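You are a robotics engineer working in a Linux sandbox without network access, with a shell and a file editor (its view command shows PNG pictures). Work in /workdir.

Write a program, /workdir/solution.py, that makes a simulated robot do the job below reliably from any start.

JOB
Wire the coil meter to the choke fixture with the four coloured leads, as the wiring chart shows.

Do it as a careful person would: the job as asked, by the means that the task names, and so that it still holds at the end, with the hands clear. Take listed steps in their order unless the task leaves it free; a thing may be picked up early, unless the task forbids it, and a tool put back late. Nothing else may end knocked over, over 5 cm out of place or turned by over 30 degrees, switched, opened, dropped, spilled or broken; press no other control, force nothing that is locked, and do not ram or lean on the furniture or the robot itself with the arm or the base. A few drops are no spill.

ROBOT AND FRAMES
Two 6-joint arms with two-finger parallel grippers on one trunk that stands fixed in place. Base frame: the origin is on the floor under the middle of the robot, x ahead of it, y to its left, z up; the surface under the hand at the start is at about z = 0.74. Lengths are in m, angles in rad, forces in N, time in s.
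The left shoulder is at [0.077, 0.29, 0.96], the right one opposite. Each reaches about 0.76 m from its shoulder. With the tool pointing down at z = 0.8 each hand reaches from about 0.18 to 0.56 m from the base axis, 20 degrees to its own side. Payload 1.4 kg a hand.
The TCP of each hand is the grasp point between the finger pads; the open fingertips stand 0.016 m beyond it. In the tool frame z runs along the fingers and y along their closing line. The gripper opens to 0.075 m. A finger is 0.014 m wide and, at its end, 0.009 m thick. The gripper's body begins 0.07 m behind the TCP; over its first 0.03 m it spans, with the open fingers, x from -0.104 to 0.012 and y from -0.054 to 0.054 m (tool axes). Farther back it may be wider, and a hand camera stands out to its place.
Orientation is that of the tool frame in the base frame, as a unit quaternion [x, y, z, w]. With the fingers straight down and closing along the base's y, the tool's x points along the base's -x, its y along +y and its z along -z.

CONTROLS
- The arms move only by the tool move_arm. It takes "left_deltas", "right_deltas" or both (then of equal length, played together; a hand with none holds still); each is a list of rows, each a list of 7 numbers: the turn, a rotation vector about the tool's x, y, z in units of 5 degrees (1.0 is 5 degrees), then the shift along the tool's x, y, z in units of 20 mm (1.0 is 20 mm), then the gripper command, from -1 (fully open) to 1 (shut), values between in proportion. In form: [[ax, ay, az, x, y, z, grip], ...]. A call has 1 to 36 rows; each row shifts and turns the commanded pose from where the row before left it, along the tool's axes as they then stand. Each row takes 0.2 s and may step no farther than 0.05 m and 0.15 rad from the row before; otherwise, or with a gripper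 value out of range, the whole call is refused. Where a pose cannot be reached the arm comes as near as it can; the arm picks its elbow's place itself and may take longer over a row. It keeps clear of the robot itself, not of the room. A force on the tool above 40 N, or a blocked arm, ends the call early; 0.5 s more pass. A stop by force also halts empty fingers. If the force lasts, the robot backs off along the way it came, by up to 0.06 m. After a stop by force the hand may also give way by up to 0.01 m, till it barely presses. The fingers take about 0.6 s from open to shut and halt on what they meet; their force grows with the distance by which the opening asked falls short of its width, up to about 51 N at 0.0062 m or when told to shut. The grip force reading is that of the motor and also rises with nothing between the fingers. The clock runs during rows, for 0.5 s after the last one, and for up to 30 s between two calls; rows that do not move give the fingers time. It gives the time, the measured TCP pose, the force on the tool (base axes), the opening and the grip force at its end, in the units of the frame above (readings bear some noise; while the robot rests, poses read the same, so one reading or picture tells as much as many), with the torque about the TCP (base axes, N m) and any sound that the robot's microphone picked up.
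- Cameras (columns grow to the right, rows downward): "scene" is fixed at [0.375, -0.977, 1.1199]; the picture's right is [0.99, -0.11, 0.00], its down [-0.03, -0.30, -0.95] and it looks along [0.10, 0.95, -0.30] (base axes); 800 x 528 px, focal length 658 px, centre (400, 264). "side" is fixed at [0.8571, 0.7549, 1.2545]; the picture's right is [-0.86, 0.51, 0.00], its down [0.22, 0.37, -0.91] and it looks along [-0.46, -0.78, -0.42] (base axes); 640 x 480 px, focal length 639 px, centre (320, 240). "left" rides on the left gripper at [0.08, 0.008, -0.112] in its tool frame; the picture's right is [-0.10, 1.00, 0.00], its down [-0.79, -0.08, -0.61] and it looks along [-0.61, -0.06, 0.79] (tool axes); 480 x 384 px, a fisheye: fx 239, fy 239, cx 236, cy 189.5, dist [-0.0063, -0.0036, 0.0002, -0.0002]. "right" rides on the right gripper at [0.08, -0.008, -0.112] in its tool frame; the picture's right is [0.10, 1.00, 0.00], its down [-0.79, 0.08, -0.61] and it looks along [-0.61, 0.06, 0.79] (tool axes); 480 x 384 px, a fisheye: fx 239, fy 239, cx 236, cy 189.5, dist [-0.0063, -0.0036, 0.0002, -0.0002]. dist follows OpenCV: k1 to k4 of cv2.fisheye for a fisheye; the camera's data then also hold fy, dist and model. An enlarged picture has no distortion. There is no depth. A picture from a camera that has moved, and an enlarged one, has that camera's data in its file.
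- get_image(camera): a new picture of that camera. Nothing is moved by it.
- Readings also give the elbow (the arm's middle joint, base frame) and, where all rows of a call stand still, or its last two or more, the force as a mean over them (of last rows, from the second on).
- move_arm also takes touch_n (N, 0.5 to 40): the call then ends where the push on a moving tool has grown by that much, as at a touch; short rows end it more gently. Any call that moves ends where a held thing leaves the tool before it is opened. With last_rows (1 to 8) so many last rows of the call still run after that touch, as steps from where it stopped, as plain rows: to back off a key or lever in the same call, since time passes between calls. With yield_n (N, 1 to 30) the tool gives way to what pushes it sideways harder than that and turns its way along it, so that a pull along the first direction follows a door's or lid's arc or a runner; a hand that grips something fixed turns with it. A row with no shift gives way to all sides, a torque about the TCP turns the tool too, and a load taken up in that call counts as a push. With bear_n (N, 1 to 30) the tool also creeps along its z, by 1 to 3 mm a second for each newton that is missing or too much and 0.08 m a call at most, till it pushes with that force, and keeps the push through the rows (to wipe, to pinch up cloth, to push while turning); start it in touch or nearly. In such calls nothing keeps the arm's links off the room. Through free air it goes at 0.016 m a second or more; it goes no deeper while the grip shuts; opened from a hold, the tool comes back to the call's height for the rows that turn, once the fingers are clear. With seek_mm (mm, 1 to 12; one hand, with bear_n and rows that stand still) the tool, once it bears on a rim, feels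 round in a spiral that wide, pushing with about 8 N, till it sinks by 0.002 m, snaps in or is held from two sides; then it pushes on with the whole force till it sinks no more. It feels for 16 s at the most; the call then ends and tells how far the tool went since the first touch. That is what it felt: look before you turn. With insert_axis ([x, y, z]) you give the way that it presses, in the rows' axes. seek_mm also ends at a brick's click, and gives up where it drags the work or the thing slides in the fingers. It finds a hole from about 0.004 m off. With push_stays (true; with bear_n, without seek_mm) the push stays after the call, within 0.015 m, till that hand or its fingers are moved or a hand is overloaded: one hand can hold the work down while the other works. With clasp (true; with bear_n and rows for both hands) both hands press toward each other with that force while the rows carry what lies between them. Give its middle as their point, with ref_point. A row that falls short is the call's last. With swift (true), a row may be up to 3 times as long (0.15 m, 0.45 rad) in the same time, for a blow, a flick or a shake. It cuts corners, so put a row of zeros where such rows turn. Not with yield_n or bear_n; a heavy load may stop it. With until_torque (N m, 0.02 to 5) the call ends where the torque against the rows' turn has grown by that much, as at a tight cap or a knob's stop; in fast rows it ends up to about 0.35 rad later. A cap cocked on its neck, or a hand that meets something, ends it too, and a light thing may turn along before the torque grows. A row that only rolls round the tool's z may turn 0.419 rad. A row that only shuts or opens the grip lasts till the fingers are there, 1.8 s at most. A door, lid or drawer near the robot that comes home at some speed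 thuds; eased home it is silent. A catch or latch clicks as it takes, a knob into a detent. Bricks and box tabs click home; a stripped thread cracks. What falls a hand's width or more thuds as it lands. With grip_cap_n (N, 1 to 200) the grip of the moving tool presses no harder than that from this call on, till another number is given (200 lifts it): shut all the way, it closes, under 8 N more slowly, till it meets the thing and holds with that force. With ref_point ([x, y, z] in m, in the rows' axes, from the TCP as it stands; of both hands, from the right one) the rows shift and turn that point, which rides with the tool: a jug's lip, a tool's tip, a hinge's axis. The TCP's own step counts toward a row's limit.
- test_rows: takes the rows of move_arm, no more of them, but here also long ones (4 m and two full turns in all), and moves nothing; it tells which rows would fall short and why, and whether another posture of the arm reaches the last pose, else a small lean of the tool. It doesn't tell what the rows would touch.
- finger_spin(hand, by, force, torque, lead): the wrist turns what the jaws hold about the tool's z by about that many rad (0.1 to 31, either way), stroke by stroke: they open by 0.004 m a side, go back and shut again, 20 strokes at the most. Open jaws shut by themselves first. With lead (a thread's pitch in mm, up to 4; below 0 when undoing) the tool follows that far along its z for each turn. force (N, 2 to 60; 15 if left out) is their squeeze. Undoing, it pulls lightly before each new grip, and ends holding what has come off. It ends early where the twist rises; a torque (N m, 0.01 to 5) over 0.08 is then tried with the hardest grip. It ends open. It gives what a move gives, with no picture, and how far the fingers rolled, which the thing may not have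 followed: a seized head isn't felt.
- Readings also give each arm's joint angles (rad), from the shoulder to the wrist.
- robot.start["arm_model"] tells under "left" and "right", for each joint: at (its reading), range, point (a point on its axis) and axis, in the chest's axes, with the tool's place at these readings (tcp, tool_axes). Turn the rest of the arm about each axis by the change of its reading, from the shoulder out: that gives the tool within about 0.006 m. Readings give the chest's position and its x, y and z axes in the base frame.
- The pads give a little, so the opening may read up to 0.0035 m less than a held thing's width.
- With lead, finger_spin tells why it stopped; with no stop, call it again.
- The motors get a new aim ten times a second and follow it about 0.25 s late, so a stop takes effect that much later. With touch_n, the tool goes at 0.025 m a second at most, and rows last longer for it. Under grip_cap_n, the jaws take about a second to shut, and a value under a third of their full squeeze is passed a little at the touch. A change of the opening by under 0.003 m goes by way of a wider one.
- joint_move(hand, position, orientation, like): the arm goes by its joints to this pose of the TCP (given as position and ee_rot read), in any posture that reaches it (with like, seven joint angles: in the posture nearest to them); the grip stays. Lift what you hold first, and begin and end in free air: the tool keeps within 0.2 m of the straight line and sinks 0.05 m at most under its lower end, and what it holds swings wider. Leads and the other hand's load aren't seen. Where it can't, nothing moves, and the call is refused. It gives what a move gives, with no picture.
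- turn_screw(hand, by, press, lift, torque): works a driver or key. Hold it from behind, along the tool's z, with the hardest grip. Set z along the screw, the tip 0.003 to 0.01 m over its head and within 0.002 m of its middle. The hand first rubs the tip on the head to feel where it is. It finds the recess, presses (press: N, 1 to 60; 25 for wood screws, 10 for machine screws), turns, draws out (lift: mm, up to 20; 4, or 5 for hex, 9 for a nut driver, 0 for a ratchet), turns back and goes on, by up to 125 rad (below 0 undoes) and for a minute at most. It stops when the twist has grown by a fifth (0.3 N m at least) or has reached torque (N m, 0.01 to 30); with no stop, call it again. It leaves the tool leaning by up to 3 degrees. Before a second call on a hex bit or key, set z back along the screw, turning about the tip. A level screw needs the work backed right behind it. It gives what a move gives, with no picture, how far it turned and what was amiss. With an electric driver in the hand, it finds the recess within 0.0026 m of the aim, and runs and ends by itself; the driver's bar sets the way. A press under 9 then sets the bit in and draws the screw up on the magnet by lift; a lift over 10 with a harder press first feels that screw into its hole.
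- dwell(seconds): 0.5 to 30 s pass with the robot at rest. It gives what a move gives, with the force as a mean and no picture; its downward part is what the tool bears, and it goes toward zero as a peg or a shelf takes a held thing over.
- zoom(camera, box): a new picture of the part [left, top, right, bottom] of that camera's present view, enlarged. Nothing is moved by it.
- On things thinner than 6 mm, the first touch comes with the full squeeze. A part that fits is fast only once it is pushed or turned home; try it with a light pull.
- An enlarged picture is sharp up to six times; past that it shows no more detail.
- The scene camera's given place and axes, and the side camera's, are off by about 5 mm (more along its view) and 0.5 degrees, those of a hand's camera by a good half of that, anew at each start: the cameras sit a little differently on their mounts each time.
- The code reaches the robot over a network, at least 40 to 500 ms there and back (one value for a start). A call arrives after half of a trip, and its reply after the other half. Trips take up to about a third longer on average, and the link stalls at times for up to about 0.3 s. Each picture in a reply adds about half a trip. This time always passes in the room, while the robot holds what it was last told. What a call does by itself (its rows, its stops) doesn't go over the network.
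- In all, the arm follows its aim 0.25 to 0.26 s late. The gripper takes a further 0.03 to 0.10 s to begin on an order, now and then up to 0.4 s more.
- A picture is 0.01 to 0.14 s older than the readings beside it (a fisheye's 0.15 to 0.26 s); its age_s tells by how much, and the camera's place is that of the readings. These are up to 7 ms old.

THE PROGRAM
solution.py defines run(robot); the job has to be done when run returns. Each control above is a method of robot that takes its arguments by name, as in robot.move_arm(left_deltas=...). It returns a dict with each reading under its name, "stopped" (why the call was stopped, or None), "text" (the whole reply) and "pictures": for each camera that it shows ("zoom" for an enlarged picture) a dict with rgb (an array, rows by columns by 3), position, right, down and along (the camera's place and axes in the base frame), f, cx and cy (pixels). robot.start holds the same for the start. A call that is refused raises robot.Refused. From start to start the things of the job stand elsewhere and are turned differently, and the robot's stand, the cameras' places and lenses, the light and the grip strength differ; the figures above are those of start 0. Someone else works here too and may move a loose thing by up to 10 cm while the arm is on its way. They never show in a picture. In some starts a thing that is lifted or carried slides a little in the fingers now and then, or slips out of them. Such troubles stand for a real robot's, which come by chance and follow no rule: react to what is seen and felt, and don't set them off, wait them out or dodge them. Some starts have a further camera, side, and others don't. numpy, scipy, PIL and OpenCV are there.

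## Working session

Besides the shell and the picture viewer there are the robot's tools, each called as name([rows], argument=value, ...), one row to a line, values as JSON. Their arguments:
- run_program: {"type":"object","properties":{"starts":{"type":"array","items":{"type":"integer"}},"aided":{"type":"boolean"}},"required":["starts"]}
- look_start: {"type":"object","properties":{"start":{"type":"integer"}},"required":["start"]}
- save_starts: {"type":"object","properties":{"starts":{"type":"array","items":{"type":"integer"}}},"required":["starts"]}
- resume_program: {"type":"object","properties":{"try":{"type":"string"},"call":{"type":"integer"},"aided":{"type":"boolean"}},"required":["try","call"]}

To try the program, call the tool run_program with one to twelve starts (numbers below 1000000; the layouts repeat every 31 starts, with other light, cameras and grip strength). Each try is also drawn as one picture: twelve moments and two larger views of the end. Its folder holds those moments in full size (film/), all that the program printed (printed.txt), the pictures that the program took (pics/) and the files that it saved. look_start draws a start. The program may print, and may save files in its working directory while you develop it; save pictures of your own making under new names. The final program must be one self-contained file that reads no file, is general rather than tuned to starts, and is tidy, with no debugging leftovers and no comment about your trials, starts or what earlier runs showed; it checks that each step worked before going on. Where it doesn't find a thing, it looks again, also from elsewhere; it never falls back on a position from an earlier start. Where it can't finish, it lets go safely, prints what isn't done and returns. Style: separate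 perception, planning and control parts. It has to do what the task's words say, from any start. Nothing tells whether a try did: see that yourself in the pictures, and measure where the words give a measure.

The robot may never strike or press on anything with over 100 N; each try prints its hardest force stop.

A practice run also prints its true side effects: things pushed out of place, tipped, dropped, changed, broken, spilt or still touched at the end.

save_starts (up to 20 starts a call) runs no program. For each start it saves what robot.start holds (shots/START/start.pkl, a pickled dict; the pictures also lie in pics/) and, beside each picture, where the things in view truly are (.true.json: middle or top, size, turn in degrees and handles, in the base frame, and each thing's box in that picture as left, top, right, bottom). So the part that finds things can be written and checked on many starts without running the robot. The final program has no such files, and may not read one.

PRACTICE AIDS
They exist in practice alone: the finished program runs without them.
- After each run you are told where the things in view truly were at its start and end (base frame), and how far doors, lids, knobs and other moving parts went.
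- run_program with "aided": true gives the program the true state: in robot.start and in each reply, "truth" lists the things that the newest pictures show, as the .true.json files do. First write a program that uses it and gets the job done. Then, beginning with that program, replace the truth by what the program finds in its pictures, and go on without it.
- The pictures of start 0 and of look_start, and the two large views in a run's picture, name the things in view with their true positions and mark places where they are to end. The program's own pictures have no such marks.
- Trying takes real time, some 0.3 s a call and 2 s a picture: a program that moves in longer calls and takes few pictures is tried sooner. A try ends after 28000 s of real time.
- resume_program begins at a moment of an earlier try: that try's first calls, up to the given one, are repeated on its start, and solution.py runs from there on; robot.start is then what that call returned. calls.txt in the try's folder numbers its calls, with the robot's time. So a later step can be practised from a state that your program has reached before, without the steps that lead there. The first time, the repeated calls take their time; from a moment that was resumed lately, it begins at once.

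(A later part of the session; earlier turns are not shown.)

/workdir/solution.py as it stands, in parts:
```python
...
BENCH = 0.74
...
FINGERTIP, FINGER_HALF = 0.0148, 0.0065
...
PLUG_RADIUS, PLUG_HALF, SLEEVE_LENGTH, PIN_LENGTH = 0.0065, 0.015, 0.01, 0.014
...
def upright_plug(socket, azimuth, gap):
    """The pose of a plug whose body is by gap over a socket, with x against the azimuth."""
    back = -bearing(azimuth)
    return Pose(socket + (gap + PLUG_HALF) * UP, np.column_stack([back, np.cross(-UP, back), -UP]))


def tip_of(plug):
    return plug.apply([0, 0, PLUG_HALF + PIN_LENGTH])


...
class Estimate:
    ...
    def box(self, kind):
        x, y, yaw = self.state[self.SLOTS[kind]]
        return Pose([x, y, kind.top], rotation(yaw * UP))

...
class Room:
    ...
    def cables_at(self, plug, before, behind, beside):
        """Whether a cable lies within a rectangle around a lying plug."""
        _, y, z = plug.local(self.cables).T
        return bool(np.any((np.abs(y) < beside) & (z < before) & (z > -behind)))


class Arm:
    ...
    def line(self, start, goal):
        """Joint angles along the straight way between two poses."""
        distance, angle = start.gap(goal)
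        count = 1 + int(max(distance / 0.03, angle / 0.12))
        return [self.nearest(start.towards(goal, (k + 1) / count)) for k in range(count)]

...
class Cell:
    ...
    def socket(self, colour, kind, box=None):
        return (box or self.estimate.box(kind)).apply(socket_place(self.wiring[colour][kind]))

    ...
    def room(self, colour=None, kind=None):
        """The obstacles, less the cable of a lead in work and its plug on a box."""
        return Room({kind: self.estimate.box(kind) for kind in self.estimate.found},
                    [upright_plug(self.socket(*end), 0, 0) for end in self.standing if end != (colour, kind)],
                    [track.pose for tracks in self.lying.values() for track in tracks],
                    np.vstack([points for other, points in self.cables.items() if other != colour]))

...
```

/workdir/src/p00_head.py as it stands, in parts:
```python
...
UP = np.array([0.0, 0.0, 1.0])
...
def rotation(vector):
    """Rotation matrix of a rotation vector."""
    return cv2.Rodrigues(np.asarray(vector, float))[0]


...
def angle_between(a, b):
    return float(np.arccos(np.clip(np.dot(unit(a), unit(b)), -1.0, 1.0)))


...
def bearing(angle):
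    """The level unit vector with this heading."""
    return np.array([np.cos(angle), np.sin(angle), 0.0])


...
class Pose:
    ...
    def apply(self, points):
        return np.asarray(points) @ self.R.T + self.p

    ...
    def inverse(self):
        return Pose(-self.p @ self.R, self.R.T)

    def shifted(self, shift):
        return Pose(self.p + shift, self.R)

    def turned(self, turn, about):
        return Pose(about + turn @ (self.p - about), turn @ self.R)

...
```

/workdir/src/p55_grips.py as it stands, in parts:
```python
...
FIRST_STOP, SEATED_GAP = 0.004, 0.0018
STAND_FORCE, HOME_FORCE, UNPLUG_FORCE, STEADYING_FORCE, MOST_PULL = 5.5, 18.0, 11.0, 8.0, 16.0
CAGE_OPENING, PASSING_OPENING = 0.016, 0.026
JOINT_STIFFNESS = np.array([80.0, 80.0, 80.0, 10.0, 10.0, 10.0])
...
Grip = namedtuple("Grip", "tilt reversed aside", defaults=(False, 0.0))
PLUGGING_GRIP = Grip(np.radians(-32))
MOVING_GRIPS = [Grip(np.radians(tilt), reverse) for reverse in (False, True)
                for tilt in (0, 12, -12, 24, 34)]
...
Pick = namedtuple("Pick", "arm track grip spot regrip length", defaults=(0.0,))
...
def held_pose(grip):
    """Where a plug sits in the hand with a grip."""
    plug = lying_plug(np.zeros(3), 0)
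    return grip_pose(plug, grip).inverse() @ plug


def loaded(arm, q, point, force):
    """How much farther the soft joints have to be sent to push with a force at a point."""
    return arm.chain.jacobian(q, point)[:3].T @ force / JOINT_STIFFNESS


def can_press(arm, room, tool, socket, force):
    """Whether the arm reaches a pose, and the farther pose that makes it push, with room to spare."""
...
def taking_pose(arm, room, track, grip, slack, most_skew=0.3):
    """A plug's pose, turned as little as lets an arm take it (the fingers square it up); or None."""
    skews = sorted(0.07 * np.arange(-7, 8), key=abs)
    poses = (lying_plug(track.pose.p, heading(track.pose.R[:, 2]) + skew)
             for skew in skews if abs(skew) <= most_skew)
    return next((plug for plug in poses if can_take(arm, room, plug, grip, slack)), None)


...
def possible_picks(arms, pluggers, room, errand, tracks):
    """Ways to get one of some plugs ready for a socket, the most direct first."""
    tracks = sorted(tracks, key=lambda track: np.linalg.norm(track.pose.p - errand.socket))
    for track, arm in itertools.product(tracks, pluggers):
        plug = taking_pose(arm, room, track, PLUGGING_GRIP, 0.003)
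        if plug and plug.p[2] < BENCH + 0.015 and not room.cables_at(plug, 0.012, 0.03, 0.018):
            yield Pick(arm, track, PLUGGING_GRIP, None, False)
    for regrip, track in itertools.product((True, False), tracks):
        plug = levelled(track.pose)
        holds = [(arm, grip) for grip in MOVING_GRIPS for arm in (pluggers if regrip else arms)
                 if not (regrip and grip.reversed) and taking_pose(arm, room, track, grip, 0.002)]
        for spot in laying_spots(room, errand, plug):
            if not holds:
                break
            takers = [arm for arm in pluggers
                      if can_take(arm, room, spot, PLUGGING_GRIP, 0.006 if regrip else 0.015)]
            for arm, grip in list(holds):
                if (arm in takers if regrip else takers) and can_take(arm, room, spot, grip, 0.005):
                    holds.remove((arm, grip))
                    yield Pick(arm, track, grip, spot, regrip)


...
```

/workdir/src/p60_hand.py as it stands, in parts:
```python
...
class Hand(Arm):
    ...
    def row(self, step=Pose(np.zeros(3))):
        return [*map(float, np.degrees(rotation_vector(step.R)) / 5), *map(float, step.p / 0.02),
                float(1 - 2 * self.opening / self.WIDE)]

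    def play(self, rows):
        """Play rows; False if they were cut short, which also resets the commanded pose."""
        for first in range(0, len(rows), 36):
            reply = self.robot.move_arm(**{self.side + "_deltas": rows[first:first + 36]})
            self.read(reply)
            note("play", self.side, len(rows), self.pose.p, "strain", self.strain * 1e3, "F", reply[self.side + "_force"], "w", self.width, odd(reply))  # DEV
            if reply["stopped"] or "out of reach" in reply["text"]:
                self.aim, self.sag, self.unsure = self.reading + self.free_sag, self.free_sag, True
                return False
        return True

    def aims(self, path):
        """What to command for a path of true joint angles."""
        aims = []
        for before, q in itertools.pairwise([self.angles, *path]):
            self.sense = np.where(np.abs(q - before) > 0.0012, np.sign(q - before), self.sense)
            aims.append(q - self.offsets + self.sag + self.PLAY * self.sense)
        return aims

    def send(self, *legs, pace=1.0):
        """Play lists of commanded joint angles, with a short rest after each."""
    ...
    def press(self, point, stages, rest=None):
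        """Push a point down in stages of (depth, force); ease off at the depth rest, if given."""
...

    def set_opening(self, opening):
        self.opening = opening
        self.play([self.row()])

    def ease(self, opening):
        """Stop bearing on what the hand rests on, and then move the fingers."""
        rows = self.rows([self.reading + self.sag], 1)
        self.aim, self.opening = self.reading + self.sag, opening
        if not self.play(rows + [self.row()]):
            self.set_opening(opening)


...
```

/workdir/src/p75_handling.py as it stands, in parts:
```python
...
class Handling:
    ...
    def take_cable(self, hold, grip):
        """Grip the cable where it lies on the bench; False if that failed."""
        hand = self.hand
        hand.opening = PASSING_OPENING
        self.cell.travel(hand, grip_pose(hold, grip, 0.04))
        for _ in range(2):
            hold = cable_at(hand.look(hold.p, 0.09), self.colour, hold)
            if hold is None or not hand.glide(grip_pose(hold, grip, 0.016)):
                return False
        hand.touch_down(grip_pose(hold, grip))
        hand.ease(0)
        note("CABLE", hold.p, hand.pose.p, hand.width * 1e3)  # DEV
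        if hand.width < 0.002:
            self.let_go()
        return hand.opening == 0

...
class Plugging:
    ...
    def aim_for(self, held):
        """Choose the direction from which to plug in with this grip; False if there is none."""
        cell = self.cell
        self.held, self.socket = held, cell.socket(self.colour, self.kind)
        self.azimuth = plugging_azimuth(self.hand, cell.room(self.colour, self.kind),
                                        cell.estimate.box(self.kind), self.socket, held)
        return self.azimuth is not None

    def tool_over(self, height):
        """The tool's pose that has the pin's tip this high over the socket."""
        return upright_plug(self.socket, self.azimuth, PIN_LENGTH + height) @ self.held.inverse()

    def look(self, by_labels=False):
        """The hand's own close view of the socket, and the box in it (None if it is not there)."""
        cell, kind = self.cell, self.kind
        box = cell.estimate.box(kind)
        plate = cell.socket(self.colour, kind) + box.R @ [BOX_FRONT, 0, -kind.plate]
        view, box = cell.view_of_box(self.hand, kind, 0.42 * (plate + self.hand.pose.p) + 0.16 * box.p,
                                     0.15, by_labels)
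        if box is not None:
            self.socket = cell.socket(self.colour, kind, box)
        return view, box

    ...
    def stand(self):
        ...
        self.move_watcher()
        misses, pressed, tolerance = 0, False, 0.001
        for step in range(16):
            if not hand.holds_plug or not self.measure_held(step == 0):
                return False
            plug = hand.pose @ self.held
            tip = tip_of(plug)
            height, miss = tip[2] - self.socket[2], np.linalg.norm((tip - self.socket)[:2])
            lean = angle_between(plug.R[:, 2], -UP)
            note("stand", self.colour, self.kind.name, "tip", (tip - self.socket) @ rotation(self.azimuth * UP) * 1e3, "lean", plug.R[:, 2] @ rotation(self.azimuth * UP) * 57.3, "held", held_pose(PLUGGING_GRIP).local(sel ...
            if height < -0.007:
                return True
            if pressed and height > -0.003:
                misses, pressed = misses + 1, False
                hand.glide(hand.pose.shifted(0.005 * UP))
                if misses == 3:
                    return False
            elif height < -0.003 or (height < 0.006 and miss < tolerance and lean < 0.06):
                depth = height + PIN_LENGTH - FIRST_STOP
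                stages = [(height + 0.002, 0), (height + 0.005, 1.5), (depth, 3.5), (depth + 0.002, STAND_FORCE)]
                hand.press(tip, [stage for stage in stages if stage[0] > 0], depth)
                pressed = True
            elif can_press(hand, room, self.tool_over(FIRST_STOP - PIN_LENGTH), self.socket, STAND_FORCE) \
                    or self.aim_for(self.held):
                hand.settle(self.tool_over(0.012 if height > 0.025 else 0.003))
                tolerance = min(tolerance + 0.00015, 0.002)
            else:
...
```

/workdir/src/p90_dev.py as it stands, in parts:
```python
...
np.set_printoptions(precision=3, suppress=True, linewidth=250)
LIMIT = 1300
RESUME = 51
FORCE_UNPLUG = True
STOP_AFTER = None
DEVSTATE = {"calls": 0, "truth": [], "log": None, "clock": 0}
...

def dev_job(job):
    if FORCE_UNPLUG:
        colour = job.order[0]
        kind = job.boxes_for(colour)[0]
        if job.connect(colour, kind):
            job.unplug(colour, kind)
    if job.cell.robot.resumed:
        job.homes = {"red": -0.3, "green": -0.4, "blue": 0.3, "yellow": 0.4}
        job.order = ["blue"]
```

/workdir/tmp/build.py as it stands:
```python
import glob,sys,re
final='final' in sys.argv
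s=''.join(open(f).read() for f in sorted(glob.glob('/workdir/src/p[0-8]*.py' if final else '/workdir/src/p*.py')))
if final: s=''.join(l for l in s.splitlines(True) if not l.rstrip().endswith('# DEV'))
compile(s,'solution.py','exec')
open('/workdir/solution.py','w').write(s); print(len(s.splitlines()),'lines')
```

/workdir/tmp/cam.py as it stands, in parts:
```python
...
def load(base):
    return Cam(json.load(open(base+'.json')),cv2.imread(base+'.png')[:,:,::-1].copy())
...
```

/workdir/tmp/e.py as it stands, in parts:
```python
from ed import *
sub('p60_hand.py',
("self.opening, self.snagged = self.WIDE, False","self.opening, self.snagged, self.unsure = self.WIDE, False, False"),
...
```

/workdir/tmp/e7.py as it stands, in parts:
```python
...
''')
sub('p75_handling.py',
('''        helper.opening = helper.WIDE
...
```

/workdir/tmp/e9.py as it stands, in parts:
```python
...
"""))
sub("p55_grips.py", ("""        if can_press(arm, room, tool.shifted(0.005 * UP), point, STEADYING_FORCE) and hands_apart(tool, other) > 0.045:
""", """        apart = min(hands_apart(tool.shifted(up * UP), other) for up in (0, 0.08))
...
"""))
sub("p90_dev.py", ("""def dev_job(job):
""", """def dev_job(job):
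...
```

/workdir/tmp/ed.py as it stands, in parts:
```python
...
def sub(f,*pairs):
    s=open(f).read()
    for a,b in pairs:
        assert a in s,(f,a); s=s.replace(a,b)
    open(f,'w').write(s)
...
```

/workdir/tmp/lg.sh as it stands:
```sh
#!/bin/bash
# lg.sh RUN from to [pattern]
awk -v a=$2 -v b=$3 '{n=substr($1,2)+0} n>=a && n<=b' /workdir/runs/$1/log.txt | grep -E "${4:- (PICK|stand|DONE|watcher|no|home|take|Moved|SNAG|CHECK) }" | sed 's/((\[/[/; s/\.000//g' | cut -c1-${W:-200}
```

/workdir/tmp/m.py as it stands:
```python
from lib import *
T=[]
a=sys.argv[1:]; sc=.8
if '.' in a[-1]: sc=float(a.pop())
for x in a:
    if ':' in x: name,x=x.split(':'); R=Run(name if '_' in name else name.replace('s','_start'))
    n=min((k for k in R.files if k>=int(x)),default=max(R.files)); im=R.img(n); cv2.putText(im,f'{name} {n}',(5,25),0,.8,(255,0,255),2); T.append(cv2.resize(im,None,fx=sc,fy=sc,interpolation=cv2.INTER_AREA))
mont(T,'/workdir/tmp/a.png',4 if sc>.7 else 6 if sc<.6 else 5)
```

View /workdir/tmp/a.png

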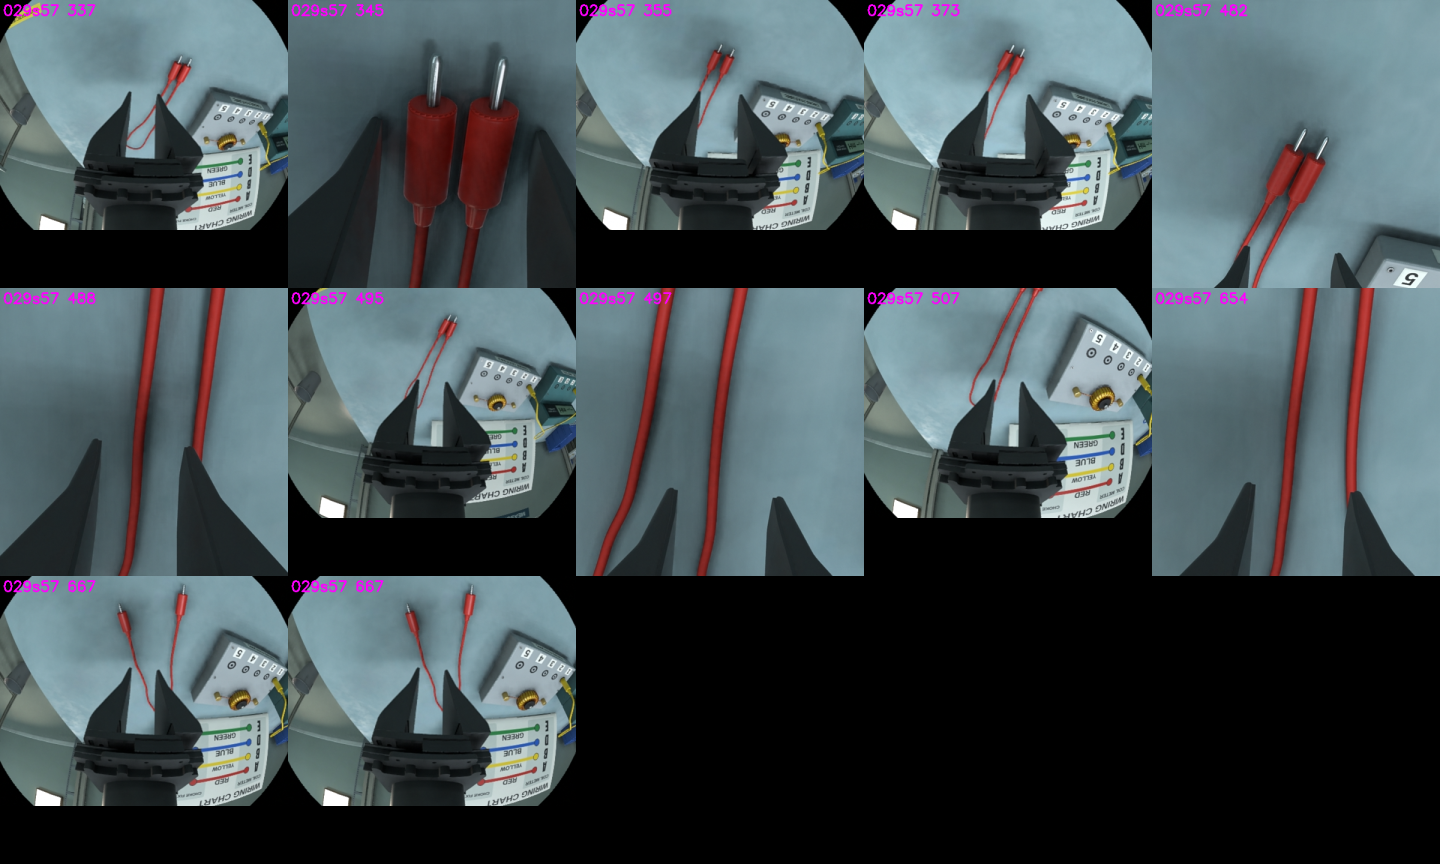

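```bash
cd /workdir; for d in runs/02[0-6]*; do grep -E " (SPREAD|PICK|DONE|DRAG) " $d/log.txt 2>/dev/null | awk -v d=$d '/SPREAD/{s=1;next} s==1&&/PICK/{print d, "SPREAD", $1, $4, $5,$6,$7,$8; s=2;next} s==2{print "    next", $1,$3,$4,$5,$6,$7,$8,$9,$10,$11,$12; s=0} {if(s==1)s=0}' ; done | cut -c1-150 | head -40; grep -h " CABLE " runs/0*/log.txt | cut -c1-100
```

```text
runs/025_start0 SPREAD #309 blue left [0.281 0.205 0.745]
    next #359 DONE blue meter 0.840 (([0.455 0.029 0.800] -110.0 5) ([0.280
runs/025_start3 SPREAD #365 red right [0.475 -0.270 0.744]
    next #382 PICK red right [0.468 -0.255 0.745] (0.000 False 0.000) True
#491 919s CABLE [0.479 -0.377 0.747] [0.481 -0.375 0.757] 1.700
#503 937s CABLE [0.519 -0.364 0.747] [0.519 -0.364 0.754] 1.500
#659 1193s CABLE [0.477 -0.386 0.747] [0.476 -0.385 0.757] 2.7
#452 751s CABLE [0.522 -0.163 0.747] [0.522 -0.163 0.753] 2.6
```

```bash
cd /workdir; cp -r src tmp/src_v7; sed -n 60,98p src/p00_head.py; cat > tmp/e10.py <<'EOF'
from ed import *
sub("p55_grips.py",
("""def loaded(arm, q, point, force):
""", '''def straightened(held):
    """A held plug, swivelled at the fingers' rear edge to the plugging grip's angle if it is well short of that."""
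    short = np.arctan2(held.R[0, 2], held.R[2, 2]) - np.pi / 2 - PLUGGING_GRIP.tilt
    return held if short < 0.08 else held.turned(rotation([0, -short, 0]), held.apply([0, 0, -FINGER_HALF]))


def loaded(arm, q, point, force):
'''),
("""    for track, arm in itertools.product(tracks, pluggers):
        plug = taking_pose(arm, room, track, PLUGGING_GRIP, 0.003)
        if plug and plug.p[2] < BENCH + 0.015 and not room.cables_at(plug, 0.012, 0.03, 0.018):
            yield Pick(arm, track, PLUGGING_GRIP, None, False)
""", """    grips = DIRECT_GRIPS
    grips = dev_grips(grips)  # DEV
    for grip, track, arm in itertools.product(grips, tracks, pluggers):
        plug = taking_pose(arm, room, track, grip, 0.003)
        if plug and plug.p[2] < BENCH + 0.015 and not room.cables_at(plug, 0.012, 0.03, 0.018):
            yield Pick(arm, track, grip, None, False)
"""),
("""MOVING_GRIPS = [""", """DIRECT_GRIPS = [PLUGGING_GRIP, *(Grip(np.radians(tilt)) for tilt in (-22, -12, 0))]
MOVING_GRIPS = ["""),
("CAGE_OPENING, PASSING", "SWIVEL_SQUEEZE, FULL_SQUEEZE = 6, 200\nCAGE_OPENING, PASSING"))
sub("p60_hand.py",
("""    def play(self, rows):
""", """    def play(self, rows, **options):
"""),
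("""rows[first:first + 36]})""", """rows[first:first + 36]}, **options)"""),
("""    def set_opening(self, opening):
""", '''    def swivel(self, goal, point, force):
        """Move to a pose with a light grip and a force on a point, about which the held thing turns."""
        path = self.line(self.pose, goal)
        self.play([self.row()], grip_cap_n=SWIVEL_SQUEEZE)
        self.send([aim + loaded(self, q, point, force) for aim, q in zip(self.aims(path), path)], pace=0.15)
        self.play([self.row()], grip_cap_n=FULL_SQUEEZE)

    def set_opening(self, opening):
'''))
sub("p75_handling.py",
("""cell.estimate.box(self.kind), self.socket, held)
""", """cell.estimate.box(self.kind), self.socket, straightened(held))
"""),
("""    def tool_over(self, height):
        \"\"\"The tool's pose that has the pin's tip this high over the socket.\"\"\"
        return upright_plug(self.socket, self.azimuth, PIN_LENGTH + height) @ self.held.inverse()
""", """    def tool_over(self, height):
        \"\"\"The tool's pose that has the pin's tip this high over the socket.\"\"\"
        tool = upright_plug(self.socket, self.azimuth, 0) @ straightened(self.held).inverse()
        return tool.shifted(self.socket + height * UP - tip_of(tool @ self.held))

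    def straighten(self, tip):
        \"\"\"Set the tip of a slanting plug into the socket, and swivel the plug upright about it.\"\"\"
        hand, height = self.hand, tip[2] - self.socket[2]
        if height > -0.002:
            hand.press(tip, [(height + 0.002, 0), (height + 0.003, 2.5)])
        self.held = straightened(self.held)
        hand.swivel(self.tool_over(-0.005), self.socket, -2.5 * UP - 2 * bearing(self.azimuth))
        hand.ease(0)
"""),
("""            lean = angle_between(plug.R[:, 2], -UP)
""", """            lean = angle_between((hand.pose @ straightened(self.held)).R[:, 2], -UP)
            slanting = straightened(self.held) is not self.held
"""),
("""            if height < -0.007:
""", """            if height < -0.007 and not slanting:
"""),
("""            elif height < -0.003 or (height < 0.006 and miss < tolerance and lean < 0.06):
""", """            elif slanting and (height < -0.003 or (height < 0.006 and miss < tolerance and lean < 0.06)):
                self.straighten(tip)
                pressed = True
            elif height < -0.003 or (height < 0.006 and miss < tolerance and lean < 0.06):
"""),
("""can_press(hand, room, self.tool_over(FIRST_STOP - PIN_LENGTH), self.socket, STAND_FORCE) \\
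                    or self.aim_for(self.held):""", """can_press(hand, room, self.tool_over(-0.005 if slanting else FIRST_STOP - PIN_LENGTH), self.socket, STAND_FORCE) \\
                    or self.aim_for(self.held):"""),
("if hand.width < 0.002:", "if hand.width < 0.0007:"))
sub("p90_dev.py", ("FORCE_UNPLUG = True", "FORCE_UNPLUG = False"),
("def dev_job(job):", """def dev_grips(grips):
    DEVSTATE["grip"] = DEVSTATE.get("grip", -1) + 1
    return [Grip(np.radians([-20, -10, 0, 0][DEVSTATE["grip"] % 4]))] + grips


def dev_job(job):"""), ("LIMIT = 1300", "LIMIT = 260"))
EOF
cd tmp && python e10.py && python build.py && cd .. && python - <<'EOF'
from solution import *
for t in (-32,-28,-20,0,12):
    h=held_pose(Grip(np.radians(t))); s=straightened(h); print(t,h.p,h.R[:,2],s.p,s.R[:,2])
EOF
```

```text
def wrap(angle):
    return (angle + np.pi) % (2 * np.pi) - np.pi


class Pose:
    """A rigid placement: position p and axes R (as columns)."""

    def __init__(self, p, R=None):
        self.p = np.array(p, float)
        self.R = np.eye(3) if R is None else np.array(R, float)

    def __matmul__(self, other):
        return Pose(self.apply(other.p), self.R @ other.R)

    def apply(self, points):
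        return np.asarray(points) @ self.R.T + self.p

    def local(self, points):
        return (np.asarray(points) - self.p) @ self.R

    def inverse(self):
        return Pose(-self.p @ self.R, self.R.T)

    def shifted(self, shift):
        return Pose(self.p + shift, self.R)

    def turned(self, turn, about):
        return Pose(about + turn @ (self.p - about), turn @ self.R)

    def towards(self, other, share):
        turn = rotation(share * rotation_vector(other.R @ self.R.T))
        return Pose(self.p + share * (other.p - self.p), turn @ self.R)

    def gap(self, other):
        """Distance and angle to another pose."""
        return (float(np.linalg.norm(other.p - self.p)),
                float(np.linalg.norm(rotation_vector(other.R @ self.R.T))))


2623 lines
-32 [0.001 0.    0.013] [ 0.848 -0.     0.53 ] [0.001 0.    0.013] [ 0.848 -0.     0.53 ]
-28 [ 0.001 -0.     0.013] [ 0.883 -0.     0.469] [ 0.001 -0.     0.013] [ 0.883 -0.     0.469]
-20 [0.001 0.    0.012] [ 0.94  -0.     0.342] [0.    0.    0.013] [ 0.848 -0.     0.53 ]
0 [0.   0.   0.01] [ 1. -0.  0.] [-0.001  0.     0.013] [ 0.848 -0.     0.53 ]
12 [-0.001  0.     0.011] [ 0.978 -0.    -0.208] [-0.002  0.     0.016] [ 0.848 -0.     0.53 ]
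```

run_program(starts=[62,68], aided=true)

```text
start 62: the program ran to its end; ended at 417 s after 261 calls; force stops 0; side effects: none; picture: runs/030_start62/film.png
truly, at the start (base frame, m): red lead middle [0.575, -0.437, 0.743]; red plug middle [0.453, -0.343, 0.746], turned -119.0 degrees; red plug middle [0.431, -0.381, 0.746], turned -119.0 degrees; yellow lead middle [0.461, 0.307, 0.743]; yellow plug middle [0.329, 0.387, 0.746], turned -113.0 degrees; yellow plug middle [0.312, 0.347, 0.746], turned -113.0 degrees; blue lead middle [0.432, 0.202, 0.743]; blue plug middle [0.282, 0.206, 0.746], turned -93.0 degrees; blue plug middle [0.28, 0.162, 0.746], turned -93.0 degrees; green lead middle [0.425, -0.363, 0.745]; green plug middle [0.274, -0.381, 0.746], turned -75.0 degrees; green plug middle [0.285, -0.424, 0.746], turned -75.0 degrees; choke fixture middle [0.437, -0.172, 0.771], turned -101.0 degrees; coil meter middle [0.487, 0.065, 0.794], turned -90.0 degrees
truly, at the end (base frame, m): red lead middle [0.575, -0.437, 0.743]; red plug middle [0.453, -0.343, 0.747], turned -120.0 degrees; red plug middle [0.431, -0.381, 0.747], turned -120.0 degrees; yellow lead middle [0.522, -0.015, 0.848]; yellow plug middle [0.418, -0.094, 0.786], turned 178.0 degrees; yellow plug middle [0.453, 0.101, 0.8], turned -109.0 degrees; blue lead middle [0.432, 0.202, 0.743]; blue plug middle [0.282, 0.206, 0.747], turned -93.0 degrees; blue plug middle [0.28, 0.162, 0.746], turned -93.0 degrees; green lead middle [0.489, -0.134, 0.825]; green plug middle [0.389, -0.235, 0.786], turned -80.0 degrees; green plug middle [0.454, -0.007, 0.8], turned -48.0 degrees; choke fixture middle [0.437, -0.172, 0.771], turned -101.0 degrees
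Stopped early: dev limit
Not done: the red lead is not home in socket 2 of the fixture.
Not done: the red lead is not home in socket A of the meter.
Not done: the blue lead is not home in socket D of the meter.
Not done: the blue lead is not home in socket 4 of the fixture.
cpu 56

start 68: the program ran to its end; ended at 424 s after 263 calls; force stops 0; side effects: none; picture: runs/030_start68/film.png
truly, at the start (base frame, m): red lead middle [0.556, -0.243, 0.743]; red plug middle [0.406, -0.217, 0.746], turned -59.0 degrees; red plug middle [0.429, -0.255, 0.746], turned -59.0 degrees; yellow lead middle [0.617, 0.316, 0.744]; yellow plug middle [0.486, 0.403, 0.746], turned -114.0 degrees; yellow plug middle [0.473, 0.361, 0.746], turned -119.0 degrees; blue lead middle [0.498, 0.287, 0.744]; blue plug middle [0.345, 0.297, 0.746], turned -89.0 degrees; blue plug middle [0.346, 0.252, 0.746], turned -85.0 degrees; green lead middle [0.524, -0.436, 0.743]; green plug middle [0.386, -0.368, 0.746], turned -108.0 degrees; green plug middle [0.372, -0.41, 0.746], turned -108.0 degrees; coil meter middle [0.538, 0.115, 0.794], turned -90.0 degrees; choke fixture middle [0.578, -0.12, 0.771], turned -93.0 degrees
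truly, at the end (base frame, m): red lead middle [0.556, -0.243, 0.743]; red plug middle [0.406, -0.217, 0.746], turned -59.0 degrees; red plug middle [0.429, -0.255, 0.747], turned -59.0 degrees; yellow lead middle [0.596, 0.117, 0.835]; yellow plug middle [0.552, -0.045, 0.796], turned -161.0 degrees; yellow plug middle [0.503, 0.151, 0.801], turned -104.0 degrees; blue lead middle [0.558, 0.225, 0.765]; blue plug middle [0.414, 0.252, 0.747], turned -93.0 degrees; blue plug middle [0.412, 0.234, 0.747], turned -81.0 degrees; green lead middle [0.597, -0.062, 0.82]; green plug middle [0.54, -0.19, 0.786], turned -80.0 degrees; green plug middle [0.503, 0.043, 0.8], turned -42.0 degrees
Stopped early: dev limit
Not done: the yellow lead is not home in socket 1 of the fixture.
Not done: the blue lead is not home in socket D of the meter.
Not done: the blue lead is not home in socket 4 of the fixture.
Not done: the red lead is not home in socket 2 of the fixture.
Not done: the red lead is not home in socket A of the meter.
cpu 59
```

```bash
cd /workdir; for s in 62 68; do echo == $s; W=215 tmp/lg.sh 030_start$s 0 300 " (PICK|stand|DONE|SNAG) " | sed 's/ tip / /'; done
```

```text
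== 62
#28 46s PICK yellow left [0.315 0.352 0.745] 157.0 0  regrip ([0.309 0.300 0.746] 180.0) [0.329 0.387 0.746] -113.0 90) ([0.312 0.347 0.746] -113.0 90))
#59 91s stand yellow meter [3.3 0.9 34.5] lean [1.8 -0.0 -57.3] held [-1.6 0.3 0.4] [-0.1 -2.2 -0.1] [0.361 0.384 0.747] 40.0 90) ([0.457 0.101 0.849] -107.0 2))
#62 95s stand yellow meter [0.9 0.2 13.1] lean [0.4 0.0 -57.3] held [-1.8 0.1 0.3] [-0.1 -2.5 -0.1] [0.362 0.385 0.747] 40.0 90) ([0.454 0.101 0.827] -107.0 1))
#65 98s stand yellow meter [0.9 0.6 3.2] lean [-0.3 -0.0 -57.3] held [-2.0 0.3 0.3] [0.1 -2.2 -0.1] [0.363 0.386 0.747] 40.0 90) ([0.455 0.101 0.817] -107.0 1))
#68 104s stand yellow meter [-0.4 -0.1 -8.7] lean [-0.3 -0.1 -57.3] held [-2.1 0.3 0.2] [0.1 -2.0 -0.1] [0.363 0.386 0.747] 40.0 90) ([0.453 0.101 0.805] -107.0 1))
#78 123s DONE yellow meter 0.185 [0.358 0.378 0.747] -130.0 90) ([0.454 0.101 0.800] -109.0 2))
#82 131s PICK yellow left [0.362 0.380 0.744] 139.6 0  regrip ([0.339 0.330 0.746] 180.0) [0.358 0.379 0.747] -130.0 90) ([0.453 0.101 0.800] -108.0 1))
#112 177s stand yellow fixture [-3.3 3.3 35.1] lean [-5.9 0.9 -57.0] held [-3.7 0.1 1.7] [-1.1 5.9 0.4] [0.419 -0.092 0.835] 176.0 5) ([0.453 0.101 0.800] -108.0 1))
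#115 180s stand yellow fixture [-1.6 2.0 7.9] lean [-4.1 0.4 -57.2] held [-4.1 0.1 2.1] [-1.3 3.8 0.4] [0.419 -0.093 0.808] 176.0 5) ([0.453 0.101 0.800] -108.0 1))
#118 184s stand yellow fixture [1.6 0.3 5.6] lean [0.0 0.5 -57.3] held [-4.4 0.2 2.1] [-1.6 4.0 0.4] [0.419 -0.095 0.806] 175.0 1) ([0.453 0.101 0.800] -108.0 1))
#121 188s stand yellow fixture [-0.2 -0.1 3.6] lean [0.2 -0.5 -57.3] held [-4.5 0.3 2.0] [-1.2 3.8 0.4] [0.417 -0.094 0.804] 176.0 1) ([0.453 0.101 0.800] -108.0 1))
#124 194s stand yellow fixture [-0.4 0.1 -8.9] lean [-2.1 -0.6 -57.3] held [-4.3 0.3 2.2] [-1.0 6.3 0.3] [0.418 -0.095 0.791] 176.0 2) ([0.453 0.101 0.800] -108.0 1))
#130 203s stand yellow fixture [-0.3 0.6 -8.8] lean [2.1 1.1 -57.3] held [-5.4 0.2 1.9] [-1.5 -2.3 0.3] [0.417 -0.094 0.791] 176.0 2) ([0.453 0.101 0.800] -108.0 1))
#142 225s DONE yellow fixture -0.163 [0.418 -0.095 0.786] 177.0 2) ([0.453 0.101 0.800] -109.0 0))
#146 233s PICK green right [0.273 -0.382 0.745] -165.3 0   None [0.274 -0.381 0.746] -75.0 90) ([0.285 -0.424 0.746] -75.0 90))
#162 257s stand green fixture [2.5 0.6 36.1] lean [-31.4 0.1 -47.9] held [4.4 -0.2 -3.2] [-0.2 32.8 0.1] [0.406 -0.235 0.832] -89.0 33) ([0.286 -0.428 0.747] -77.0 90))
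#165 261s stand green fixture [-0.0 -1.6 11.2] lean [-30.9 0.0 -48.3] held [4.0 -0.3 -3.2] [-0.2 32.4 0.1] [0.404 -0.237 0.807] -89.0 33) ([0.286 -0.427 0.747] -76.0 90))
#168 264s stand green fixture [0.7 0.2 2.9] lean [-30.2 -0.2 -48.7] held [3.8 -0.5 -3.0] [-0.0 32.2 0.0] [0.404 -0.235 0.799] -89.0 32) ([0.286 -0.426 0.747] -75.0 90))
#175 274s stand green fixture [0.2 -0.6 -2.6] lean [3.9 0.6 -57.2] held [2.2 -1.0 -3.9] [-0.4 -3.8 0.1] [0.387 -0.235 0.798] -81.0 4) ([0.286 -0.428 0.747] -75.0 90))
#178 277s stand green fixture [0.1 -0.8 2.6] lean [6.7 0.8 -56.9] held [2.9 -1.0 -4.6] [-0.7 -6.9 -0.1] [0.386 -0.236 0.802] -81.0 4) ([0.286 -0.428 0.747] -75.0 90))
#181 280s stand green fixture [0.2 -2.1 4.5] lean [-0.1 0.3 -57.3] held [3.2 -1.0 -4.6] [-0.8 -6.6 -0.2] [0.390 -0.237 0.805] -81.0 3) ([0.286 -0.428 0.747] -75.0 90))
#184 284s stand green fixture [-2.9 1.1 0.1] lean [-0.1 0.2 -57.3] held [3.3 -0.9 -4.7] [-1.2 -7.1 -0.4] [0.387 -0.234 0.800] -81.0 3) ([0.286 -0.428 0.747] -75.0 90))
#187 287s stand green fixture [3.3 0.7 6.0] lean [0.9 0.2 -57.3] held [3.4 -0.9 -4.6] [-1.2 -7.4 -0.5] [0.392 -0.234 0.806] -81.0 3) ([0.286 -0.428 0.747] -75.0 90))
#190 291s stand green fixture [1.3 0.7 4.0] lean [0.7 -0.0 -57.3] held [3.4 -1.0 -4.6] [-1.3 -7.9 -0.6] [0.391 -0.234 0.804] -81.0 3) ([0.286 -0.428 0.747] -75.0 90))
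#193 296s stand green fixture [1.3 0.0 -9.3] lean [0.8 -0.1 -57.3] held [3.2 -0.8 -4.7] [-1.4 -7.5 -0.7] [0.391 -0.235 0.791] -81.0 3) ([0.286 -0.427 0.747] -75.0 90))
#201 312s DONE green fixture -0.658 [0.390 -0.235 0.786] -81.0 1) ([0.286 -0.427 0.747] -75.0 90))
#205 320s PICK green right [0.287 -0.432 0.745] -164.8 0   None [0.390 -0.235 0.786] -81.0 1) ([0.286 -0.427 0.747] -75.0 90))
#225 350s stand green meter [-0.8 -4.2 32.3] lean [-30.9 -0.7 -48.2] held [3.5 -0.4 -3.0] [0.3 32.0 0.0] [0.390 -0.235 0.786] -81.0 1) ([0.467 -0.007 0.842] -46.0 33))
#228 353s stand green meter [0.6 0.0 10.8] lean [-30.3 -0.4 -48.6] held [3.2 -0.5 -2.6] [0.5 31.9 -0.0] [0.390 -0.235 0.786] -81.0 1) ([0.467 -0.002 0.821] -46.0 32))
#231 356s stand green meter [0.9 0.1 4.3] lean [-29.8 -0.5 -48.9] held [3.5 -0.2 -3.1] [0.6 31.5 -0.1] [0.390 -0.235 0.786] -81.0 1) ([0.467 -0.003 0.814] -46.0 32))
#238 366s stand green meter [0.4 -0.7 -4.4] lean [1.8 0.7 -57.3] held [2.4 -0.7 -3.4] [0.392 -1.167 0.077] [0.390 -0.235 0.786] -80.0 1) ([0.453 -0.007 0.811] -42.0 1))
#241 372s stand green meter [0.5 -0.7 -9.1] lean [2.4 1.1 -57.2] held [2.2 -0.7 -3.5] [0.226 -1.275 0.073] [0.390 -0.235 0.786] -80.0 1) ([0.453 -0.007 0.806] -42.0 2))
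#255 401s DONE green meter -0.083 [0.389 -0.235 0.786] -80.0 1) ([0.454 -0.007 0.800] -48.0 3))
#259 409s PICK red right [0.455 -0.350 0.745] 151.3 -20   None [0.453 -0.343 0.747] -120.0 90) ([0.431 -0.381 0.747] -120.0 90))
== 68
#27 45s PICK green right [0.381 -0.378 0.745] 161.5 -20   None [0.386 -0.368 0.746] -108.0 90) ([0.372 -0.410 0.746] -108.0 90))
#44 72s stand green fixture [-0.5 1.4 32.0] lean [-12.1 0.3 -56.0] held [2.7 0.0 3.1] [-0.0 11.9 -0.1] [0.545 -0.189 0.834] -86.0 14) ([0.387 -0.417 0.747] 120.0 90))
#47 75s stand green fixture [1.4 -1.2 14.9] lean [-12.4 0.5 -55.9] held [2.3 -0.2 0.2] [-0.3 12.4 -0.1] [0.547 -0.191 0.814] -86.0 14) ([0.388 -0.418 0.747] 120.0 90))
#50 79s stand green fixture [-2.3 0.9 1.2] lean [-12.9 0.1 -55.8] held [2.2 -0.1 0.3] [-0.6 12.9 -0.0] [0.544 -0.189 0.800] -86.0 14) ([0.388 -0.419 0.747] 120.0 90))
#53 83s stand green fixture [0.8 0.8 4.1] lean [-12.8 0.3 -55.8] held [2.2 -0.2 0.3] [-0.7 13.0 -0.0] [0.547 -0.189 0.803] -86.0 13) ([0.388 -0.419 0.747] 120.0 90))
#60 92s stand green fixture [0.1 -0.5 -3.5] lean [-5.3 0.2 -57.1] held [1.5 -0.3 0.7] [-0.8 6.0 -0.1] [0.542 -0.190 0.796] -82.0 6) ([0.388 -0.419 0.747] 120.0 90))
#66 101s stand green fixture [0.1 -0.6 -3.6] lean [-4.5 -0.0 -57.1] held [1.5 -0.4 0.8] [-0.9 5.1 -0.2] [0.542 -0.190 0.796] -82.0 5) ([0.388 -0.419 0.747] 120.0 90))
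#72 109s stand green fixture [0.1 -0.6 -3.8] lean [-4.7 -0.1 -57.1] held [1.5 -0.4 0.8] [-1.0 5.0 -0.3] [0.542 -0.190 0.796] -82.0 5) ([0.388 -0.419 0.747] 120.0 90))
#78 117s stand green fixture [0.2 -0.7 -3.8] lean [-4.0 0.2 -57.2] held [1.4 -0.4 0.8] [-1.1 4.5 -0.4] [0.542 -0.190 0.796] -82.0 5) ([0.388 -0.419 0.747] 120.0 90))
#81 124s stand green fixture [0.0 -0.4 -8.1] lean [-3.9 0.2 -57.2] held [1.6 -0.3 0.9] [-1.3 4.5 -0.3] [0.542 -0.190 0.792] -82.0 5) ([0.388 -0.419 0.747] 120.0 90))
#89 142s DONE green fixture -0.518 [0.540 -0.190 0.786] -82.0 2) ([0.387 -0.404 0.747] -66.0 90))
#93 150s PICK green right [0.384 -0.411 0.745] -156.7 -10   None [0.540 -0.190 0.786] -82.0 1) ([0.388 -0.406 0.747] -66.0 90))
#113 180s stand green meter [-3.1 -5.6 25.8] lean [-23.1 -0.8 -52.4] held [3.2 -0.2 -1.4] [0.3 22.8 -0.2] [0.540 -0.190 0.786] -82.0 1) ([0.512 0.040 0.838] -40.0 24))
#116 184s stand green meter [1.9 1.8 16.7] lean [-21.0 0.3 -53.3] held [3.0 -0.1 -1.5] [0.4 22.1 -0.3] [0.540 -0.190 0.786] -82.0 1) ([0.514 0.048 0.829] -39.0 23))
#119 188s stand green meter [0.1 -1.9 3.9] lean [-21.7 -0.2 -53.0] held [3.2 0.0 -1.7] [0.6 22.1 -0.3] [0.540 -0.190 0.786] -81.0 1) ([0.513 0.044 0.816] -39.0 23))
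#122 192s stand green meter [-0.5 0.0 1.9] lean [-21.1 -0.0 -53.3] held [2.8 -0.3 -1.2] [0.8 21.5 -0.3] [0.540 -0.190 0.786] -81.0 1) ([0.512 0.046 0.814] -39.0 23))
#129 202s stand green meter [0.4 -1.2 -3.2] lean [-3.7 -0.0 -57.2] held [1.8 -0.1 -1.6] [0.9 4.5 -0.2] [0.540 -0.190 0.786] -81.0 1) ([0.505 0.043 0.811] -42.0 5))
#132 208s stand green meter [0.2 -1.1 -7.5] lean [-3.4 -0.5 -57.2] held [1.7 0.0 -1.4] [0.9 4.5 -0.2] [0.540 -0.190 0.786] -81.0 1) ([0.505 0.043 0.807] -42.0 5))
#150 243s DONE green meter -0.713 [0.540 -0.190 0.786] -81.0 1) ([0.503 0.043 0.800] -41.0 1))
#154 252s PICK yellow left [0.483 0.356 0.744] 150.1 0   None [0.486 0.403 0.746] -114.0 90) ([0.473 0.361 0.746] -119.0 90))
#170 276s stand yellow meter [-1.6 1.8 35.5] lean [-30.9 -0.5 -48.3] held [4.3 0.1 -2.4] [0.3 32.1 0.2] [0.481 0.414 0.747] -129.0 90) ([0.516 0.152 0.845] -102.0 33))
#173 280s stand yellow meter [-1.8 1.9 10.8] lean [-32.2 0.0 -47.4] held [3.9 0.2 -2.4] [0.4 34.1 0.1] [0.480 0.413 0.747] -129.0 90) ([0.517 0.152 0.820] -102.0 32))
#176 283s stand yellow meter [0.3 -0.3 3.4] lean [-31.7 -0.5 -47.7] held [3.7 0.3 -2.4] [0.6 33.7 0.1] [0.480 0.413 0.747] -129.0 90) ([0.518 0.149 0.812] -102.0 32))
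#183 294s stand yellow meter [0.1 -0.3 -3.1] lean [-1.9 -0.7 -57.3] held [2.2 0.4 -2.9] [0.9 2.4 0.3] [0.482 0.416 0.747] -130.0 90) ([0.504 0.151 0.811] -107.0 3))
#186 300s stand yellow meter [-0.2 -0.5 -8.7] lean [-1.9 -0.5 -57.3] held [2.5 0.3 -3.0] [1.0 2.7 0.3] [0.482 0.416 0.747] -130.0 90) ([0.504 0.150 0.805] -106.0 3))
#196 320s DONE yellow meter 0.488 [0.483 0.417 0.747] -131.0 90) ([0.504 0.151 0.800] -105.0 3))
#200 327s PICK yellow left [0.492 0.411 0.746] 138.2 0   None [0.483 0.417 0.747] -131.0 90) ([0.504 0.151 0.801] -105.0 2))
#221 360s stand yellow fixture [-3.5 5.2 29.7] lean [-30.6 0.0 -48.4] held [4.0 0.3 -2.8] [0.2 31.4 -0.1] [0.559 -0.044 0.826] -156.0 33) ([0.503 0.151 0.801] -105.0 1))
#224 364s stand yellow fixture [1.1 1.8 11.3] lean [-29.2 0.0 -49.3] held [2.8 0.4 -2.7] [0.3 30.9 -0.1] [0.561 -0.048 0.807] -157.0 32) ([0.503 0.151 0.801] -105.0 1))
#227 368s stand yellow fixture [0.8 -0.3 5.2] lean [-30.5 -0.1 -48.5] held [3.5 0.4 -2.6] [0.3 32.1 -0.1] [0.562 -0.050 0.801] -157.0 32) ([0.503 0.151 0.801] -105.0 1))
#234 378s stand yellow fixture [0.0 0.4 -2.0] lean [-6.6 -0.5 -56.9] held [1.5 0.6 -3.5] [0.3 7.8 0.0] [0.550 -0.047 0.798] -162.0 6) ([0.503 0.151 0.801] -105.0 1))
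#237 381s stand yellow fixture [0.0 0.4 -2.0] lean [-6.5 -0.5 -56.9] held [1.5 0.7 -3.5] [0.3 7.8 0.0] [0.550 -0.047 0.798] -162.0 6) ([0.503 0.151 0.801] -105.0 1))
#244 391s stand yellow fixture [0.0 0.3 -2.3] lean [-6.3 -0.4 -57.0] held [1.5 0.7 -3.4] [0.3 7.0 0.0] [0.550 -0.047 0.797] -163.0 6) ([0.503 0.151 0.801] -105.0 1))
#247 394s stand yellow fixture [-1.9 1.3 0.2] lean [-6.8 0.0 -56.9] held [1.5 0.6 -3.4] [0.3 6.9 0.0] [0.549 -0.046 0.800] -163.0 7) ([0.503 0.151 0.801] -105.0 1))
#250 398s stand yellow fixture [2.5 -0.7 8.8] lean [-5.8 -0.4 -57.0] held [1.7 0.6 -3.3] [0.4 6.5 0.0] [0.552 -0.048 0.809] -163.0 6) ([0.503 0.151 0.801] -105.0 1))
#253 402s stand yellow fixture [0.5 -0.2 4.7] lean [-6.9 0.0 -56.9] held [1.7 0.6 -3.5] [0.4 7.1 0.0] [0.551 -0.047 0.805] -163.0 7) ([0.503 0.151 0.801] -104.0 0))
```

```bash
cd /workdir; W=150 tmp/lg.sh 029_start57 83 126 " (play|noticed|HOLD) " | cut -c1-110 | awk 'NR%2==1'; python - <<'EOF'
import pickle,numpy as np
f=open('/workdir/runs/029_start57/views.pkl','rb')
while True:
    try: d=pickle.load(f)
    except EOFError: break
    if 70<d['call']<135: print(d['call'],[(t['name'],np.round(t['centre'],3).tolist()) for t in d['truth'] if 'green' in t['name']])
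EOF
ls runs/029_start57/film; cd tmp; python m.py 029s57:118 121 123 125 127 129 131 133 0.7
```

```text
#83 161s play right 28 [0.486 -0.248 0.822] strain 1.732 F (0.100 0.100 0) w 0.011 (heard: pop)
#85 168s play left 24 [0.496 -0.084 0.866] strain 3.5 F (1.300 -1.600 0) w 0.075 
#88 174s play left 5 [0.495 -0.086 0.790] strain 3.6 F (-1.800 1.400 1.900) w 0 
#89 177s HOLD left [0.495 -0.085 0.789] [0.495 -0.086 0.788] [-1.7 1.9 10.0] 0.051
#91 182s play right 9 [0.472 -0.269 0.882] strain 2.6 F (0.900 0 0.100) w 0.011 
#93 186s play right 6 [0.472 -0.270 0.996] strain 1.220 F (2.6 -0.700 0.300) w 0.011 
#95 190s play right 6 [0.472 -0.269 1.116] strain 1.146 F (-0.100 -0.600 -1.600) w 0.011 
#97 194s play right 6 [0.471 -0.270 1.238] strain 3.2 F (1.300 0.500 1.100) w 0.011 
#99 198s play right 5 [0.5 -0.3 1.3] strain 2.6 F (0.600 0.700 0.800) w 0.011 
#101 201s play right 5 [0.4 -0.4 1.3] strain 2.4 F (-2.0 0.300 -4.2) w 0.011 
#103 205s play right 5 [0.4 -0.5 1.3] strain 2.1 F (0.600 0.900 1.800) w 0.011 
#105 209s play right 5 [0.410 -0.494 1.234] strain 1.521 F (0.900 -0.400 -0.800) w 0.011 
#107 212s play right 5 [0.454 -0.504 1.113] strain 2.4 F (1.300 -0.100 0.100) w 0.011 
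#109 216s play right 4 [0.494 -0.513 1.011] strain 3.1 F (-3.5 2.0 -1.800) w 0.011 
#111 220s play right 6 [0.440 -0.534 0.919] strain 2.8 F (-0.600 -0.400 0) w 0.011 
#113 224s play right 5 [0.367 -0.560 0.825] strain 3.0 F (-4.7 1.900 -0.200) w 0.011 
#115 228s play right 4 [0.349 -0.566 0.764] strain 8.8 F (1.900 0.200 4.4) w 0.011 
#117 232s play right 2 [0.349 -0.566 0.765] strain 1.525 F (-0.700 -1 0.700) w 0.026 
#119 240s play left 25 [0.225 0.499 0.993] strain 3.8 F (0.600 0.900 0.600) w 0.075 
#122 250s play right 15 [0.348 -0.565 0.841] strain 2.7 F (0.100 0.600 0.400) w 0.026 
#125 252s noticed red [0.414 -0.338 0.749] 164.6))
73 [('green lead', [0.567, -0.356, 0.772]), ('green plug', [0.504, -0.244, 0.786]), ('green plug', [0.411, -0.492, 0.747])]
77 [('green lead', [0.566, -0.359, 0.776]), ('green plug', [0.504, -0.243, 0.786]), ('green plug', [0.412, -0.493, 0.747])]
79 [('green lead', [0.566, -0.359, 0.776]), ('green plug', [0.504, -0.243, 0.786]), ('green plug', [0.412, -0.493, 0.747])]
81 [('green lead', [0.566, -0.359, 0.776]), ('green plug', [0.504, -0.243, 0.786]), ('green plug', [0.412, -0.493, 0.747])]
86 [('green lead', [0.562, -0.355, 0.789]), ('green plug', [0.504, -0.245, 0.833]), ('green plug', [0.413, -0.494, 0.747])]
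121 [('green lead', [0.107, -0.638, 0.004]), ('green plug', [0.011, -0.509, 0.007]), ('green plug', [0.249, -0.548, 0.007])]
123 [('green lead', [0.107, -0.638, 0.004]), ('green plug', [0.011, -0.509, 0.007]), ('green plug', [0.249, -0.548, 0.007])]
125 [('green lead', [0.107, -0.638, 0.004]), ('green plug', [0.011, -0.509, 0.007]), ('green plug', [0.249, -0.548, 0.007])]
127 [('green lead', [0.107, -0.638, 0.004]), ('green plug', [0.011, -0.509, 0.007]), ('green plug', [0.249, -0.548, 0.007])]
129 [('green lead', [0.107, -0.638, 0.004]), ('green plug', [0.011, -0.509, 0.007]), ('green plug', [0.249, -0.548, 0.007])]
131 [('green lead', [0.107, -0.638, 0.004]), ('green plug', [0.011, -0.509, 0.007]), ('green plug', [0.249, -0.548, 0.007])]
133 [('green lead', [0.107, -0.638, 0.004]), ('green plug', [0.011, -0.509, 0.007]), ('green plug', [0.249, -0.548, 0.007])]
00_0s.png
01_58s.png
02_106s.png
03_226s.png
04_357s.png
05_560s.png
06_771s.png
07_962s.png
08_1183s.png
09_1622s.png
10_1998s.png
11_2380s.png
```

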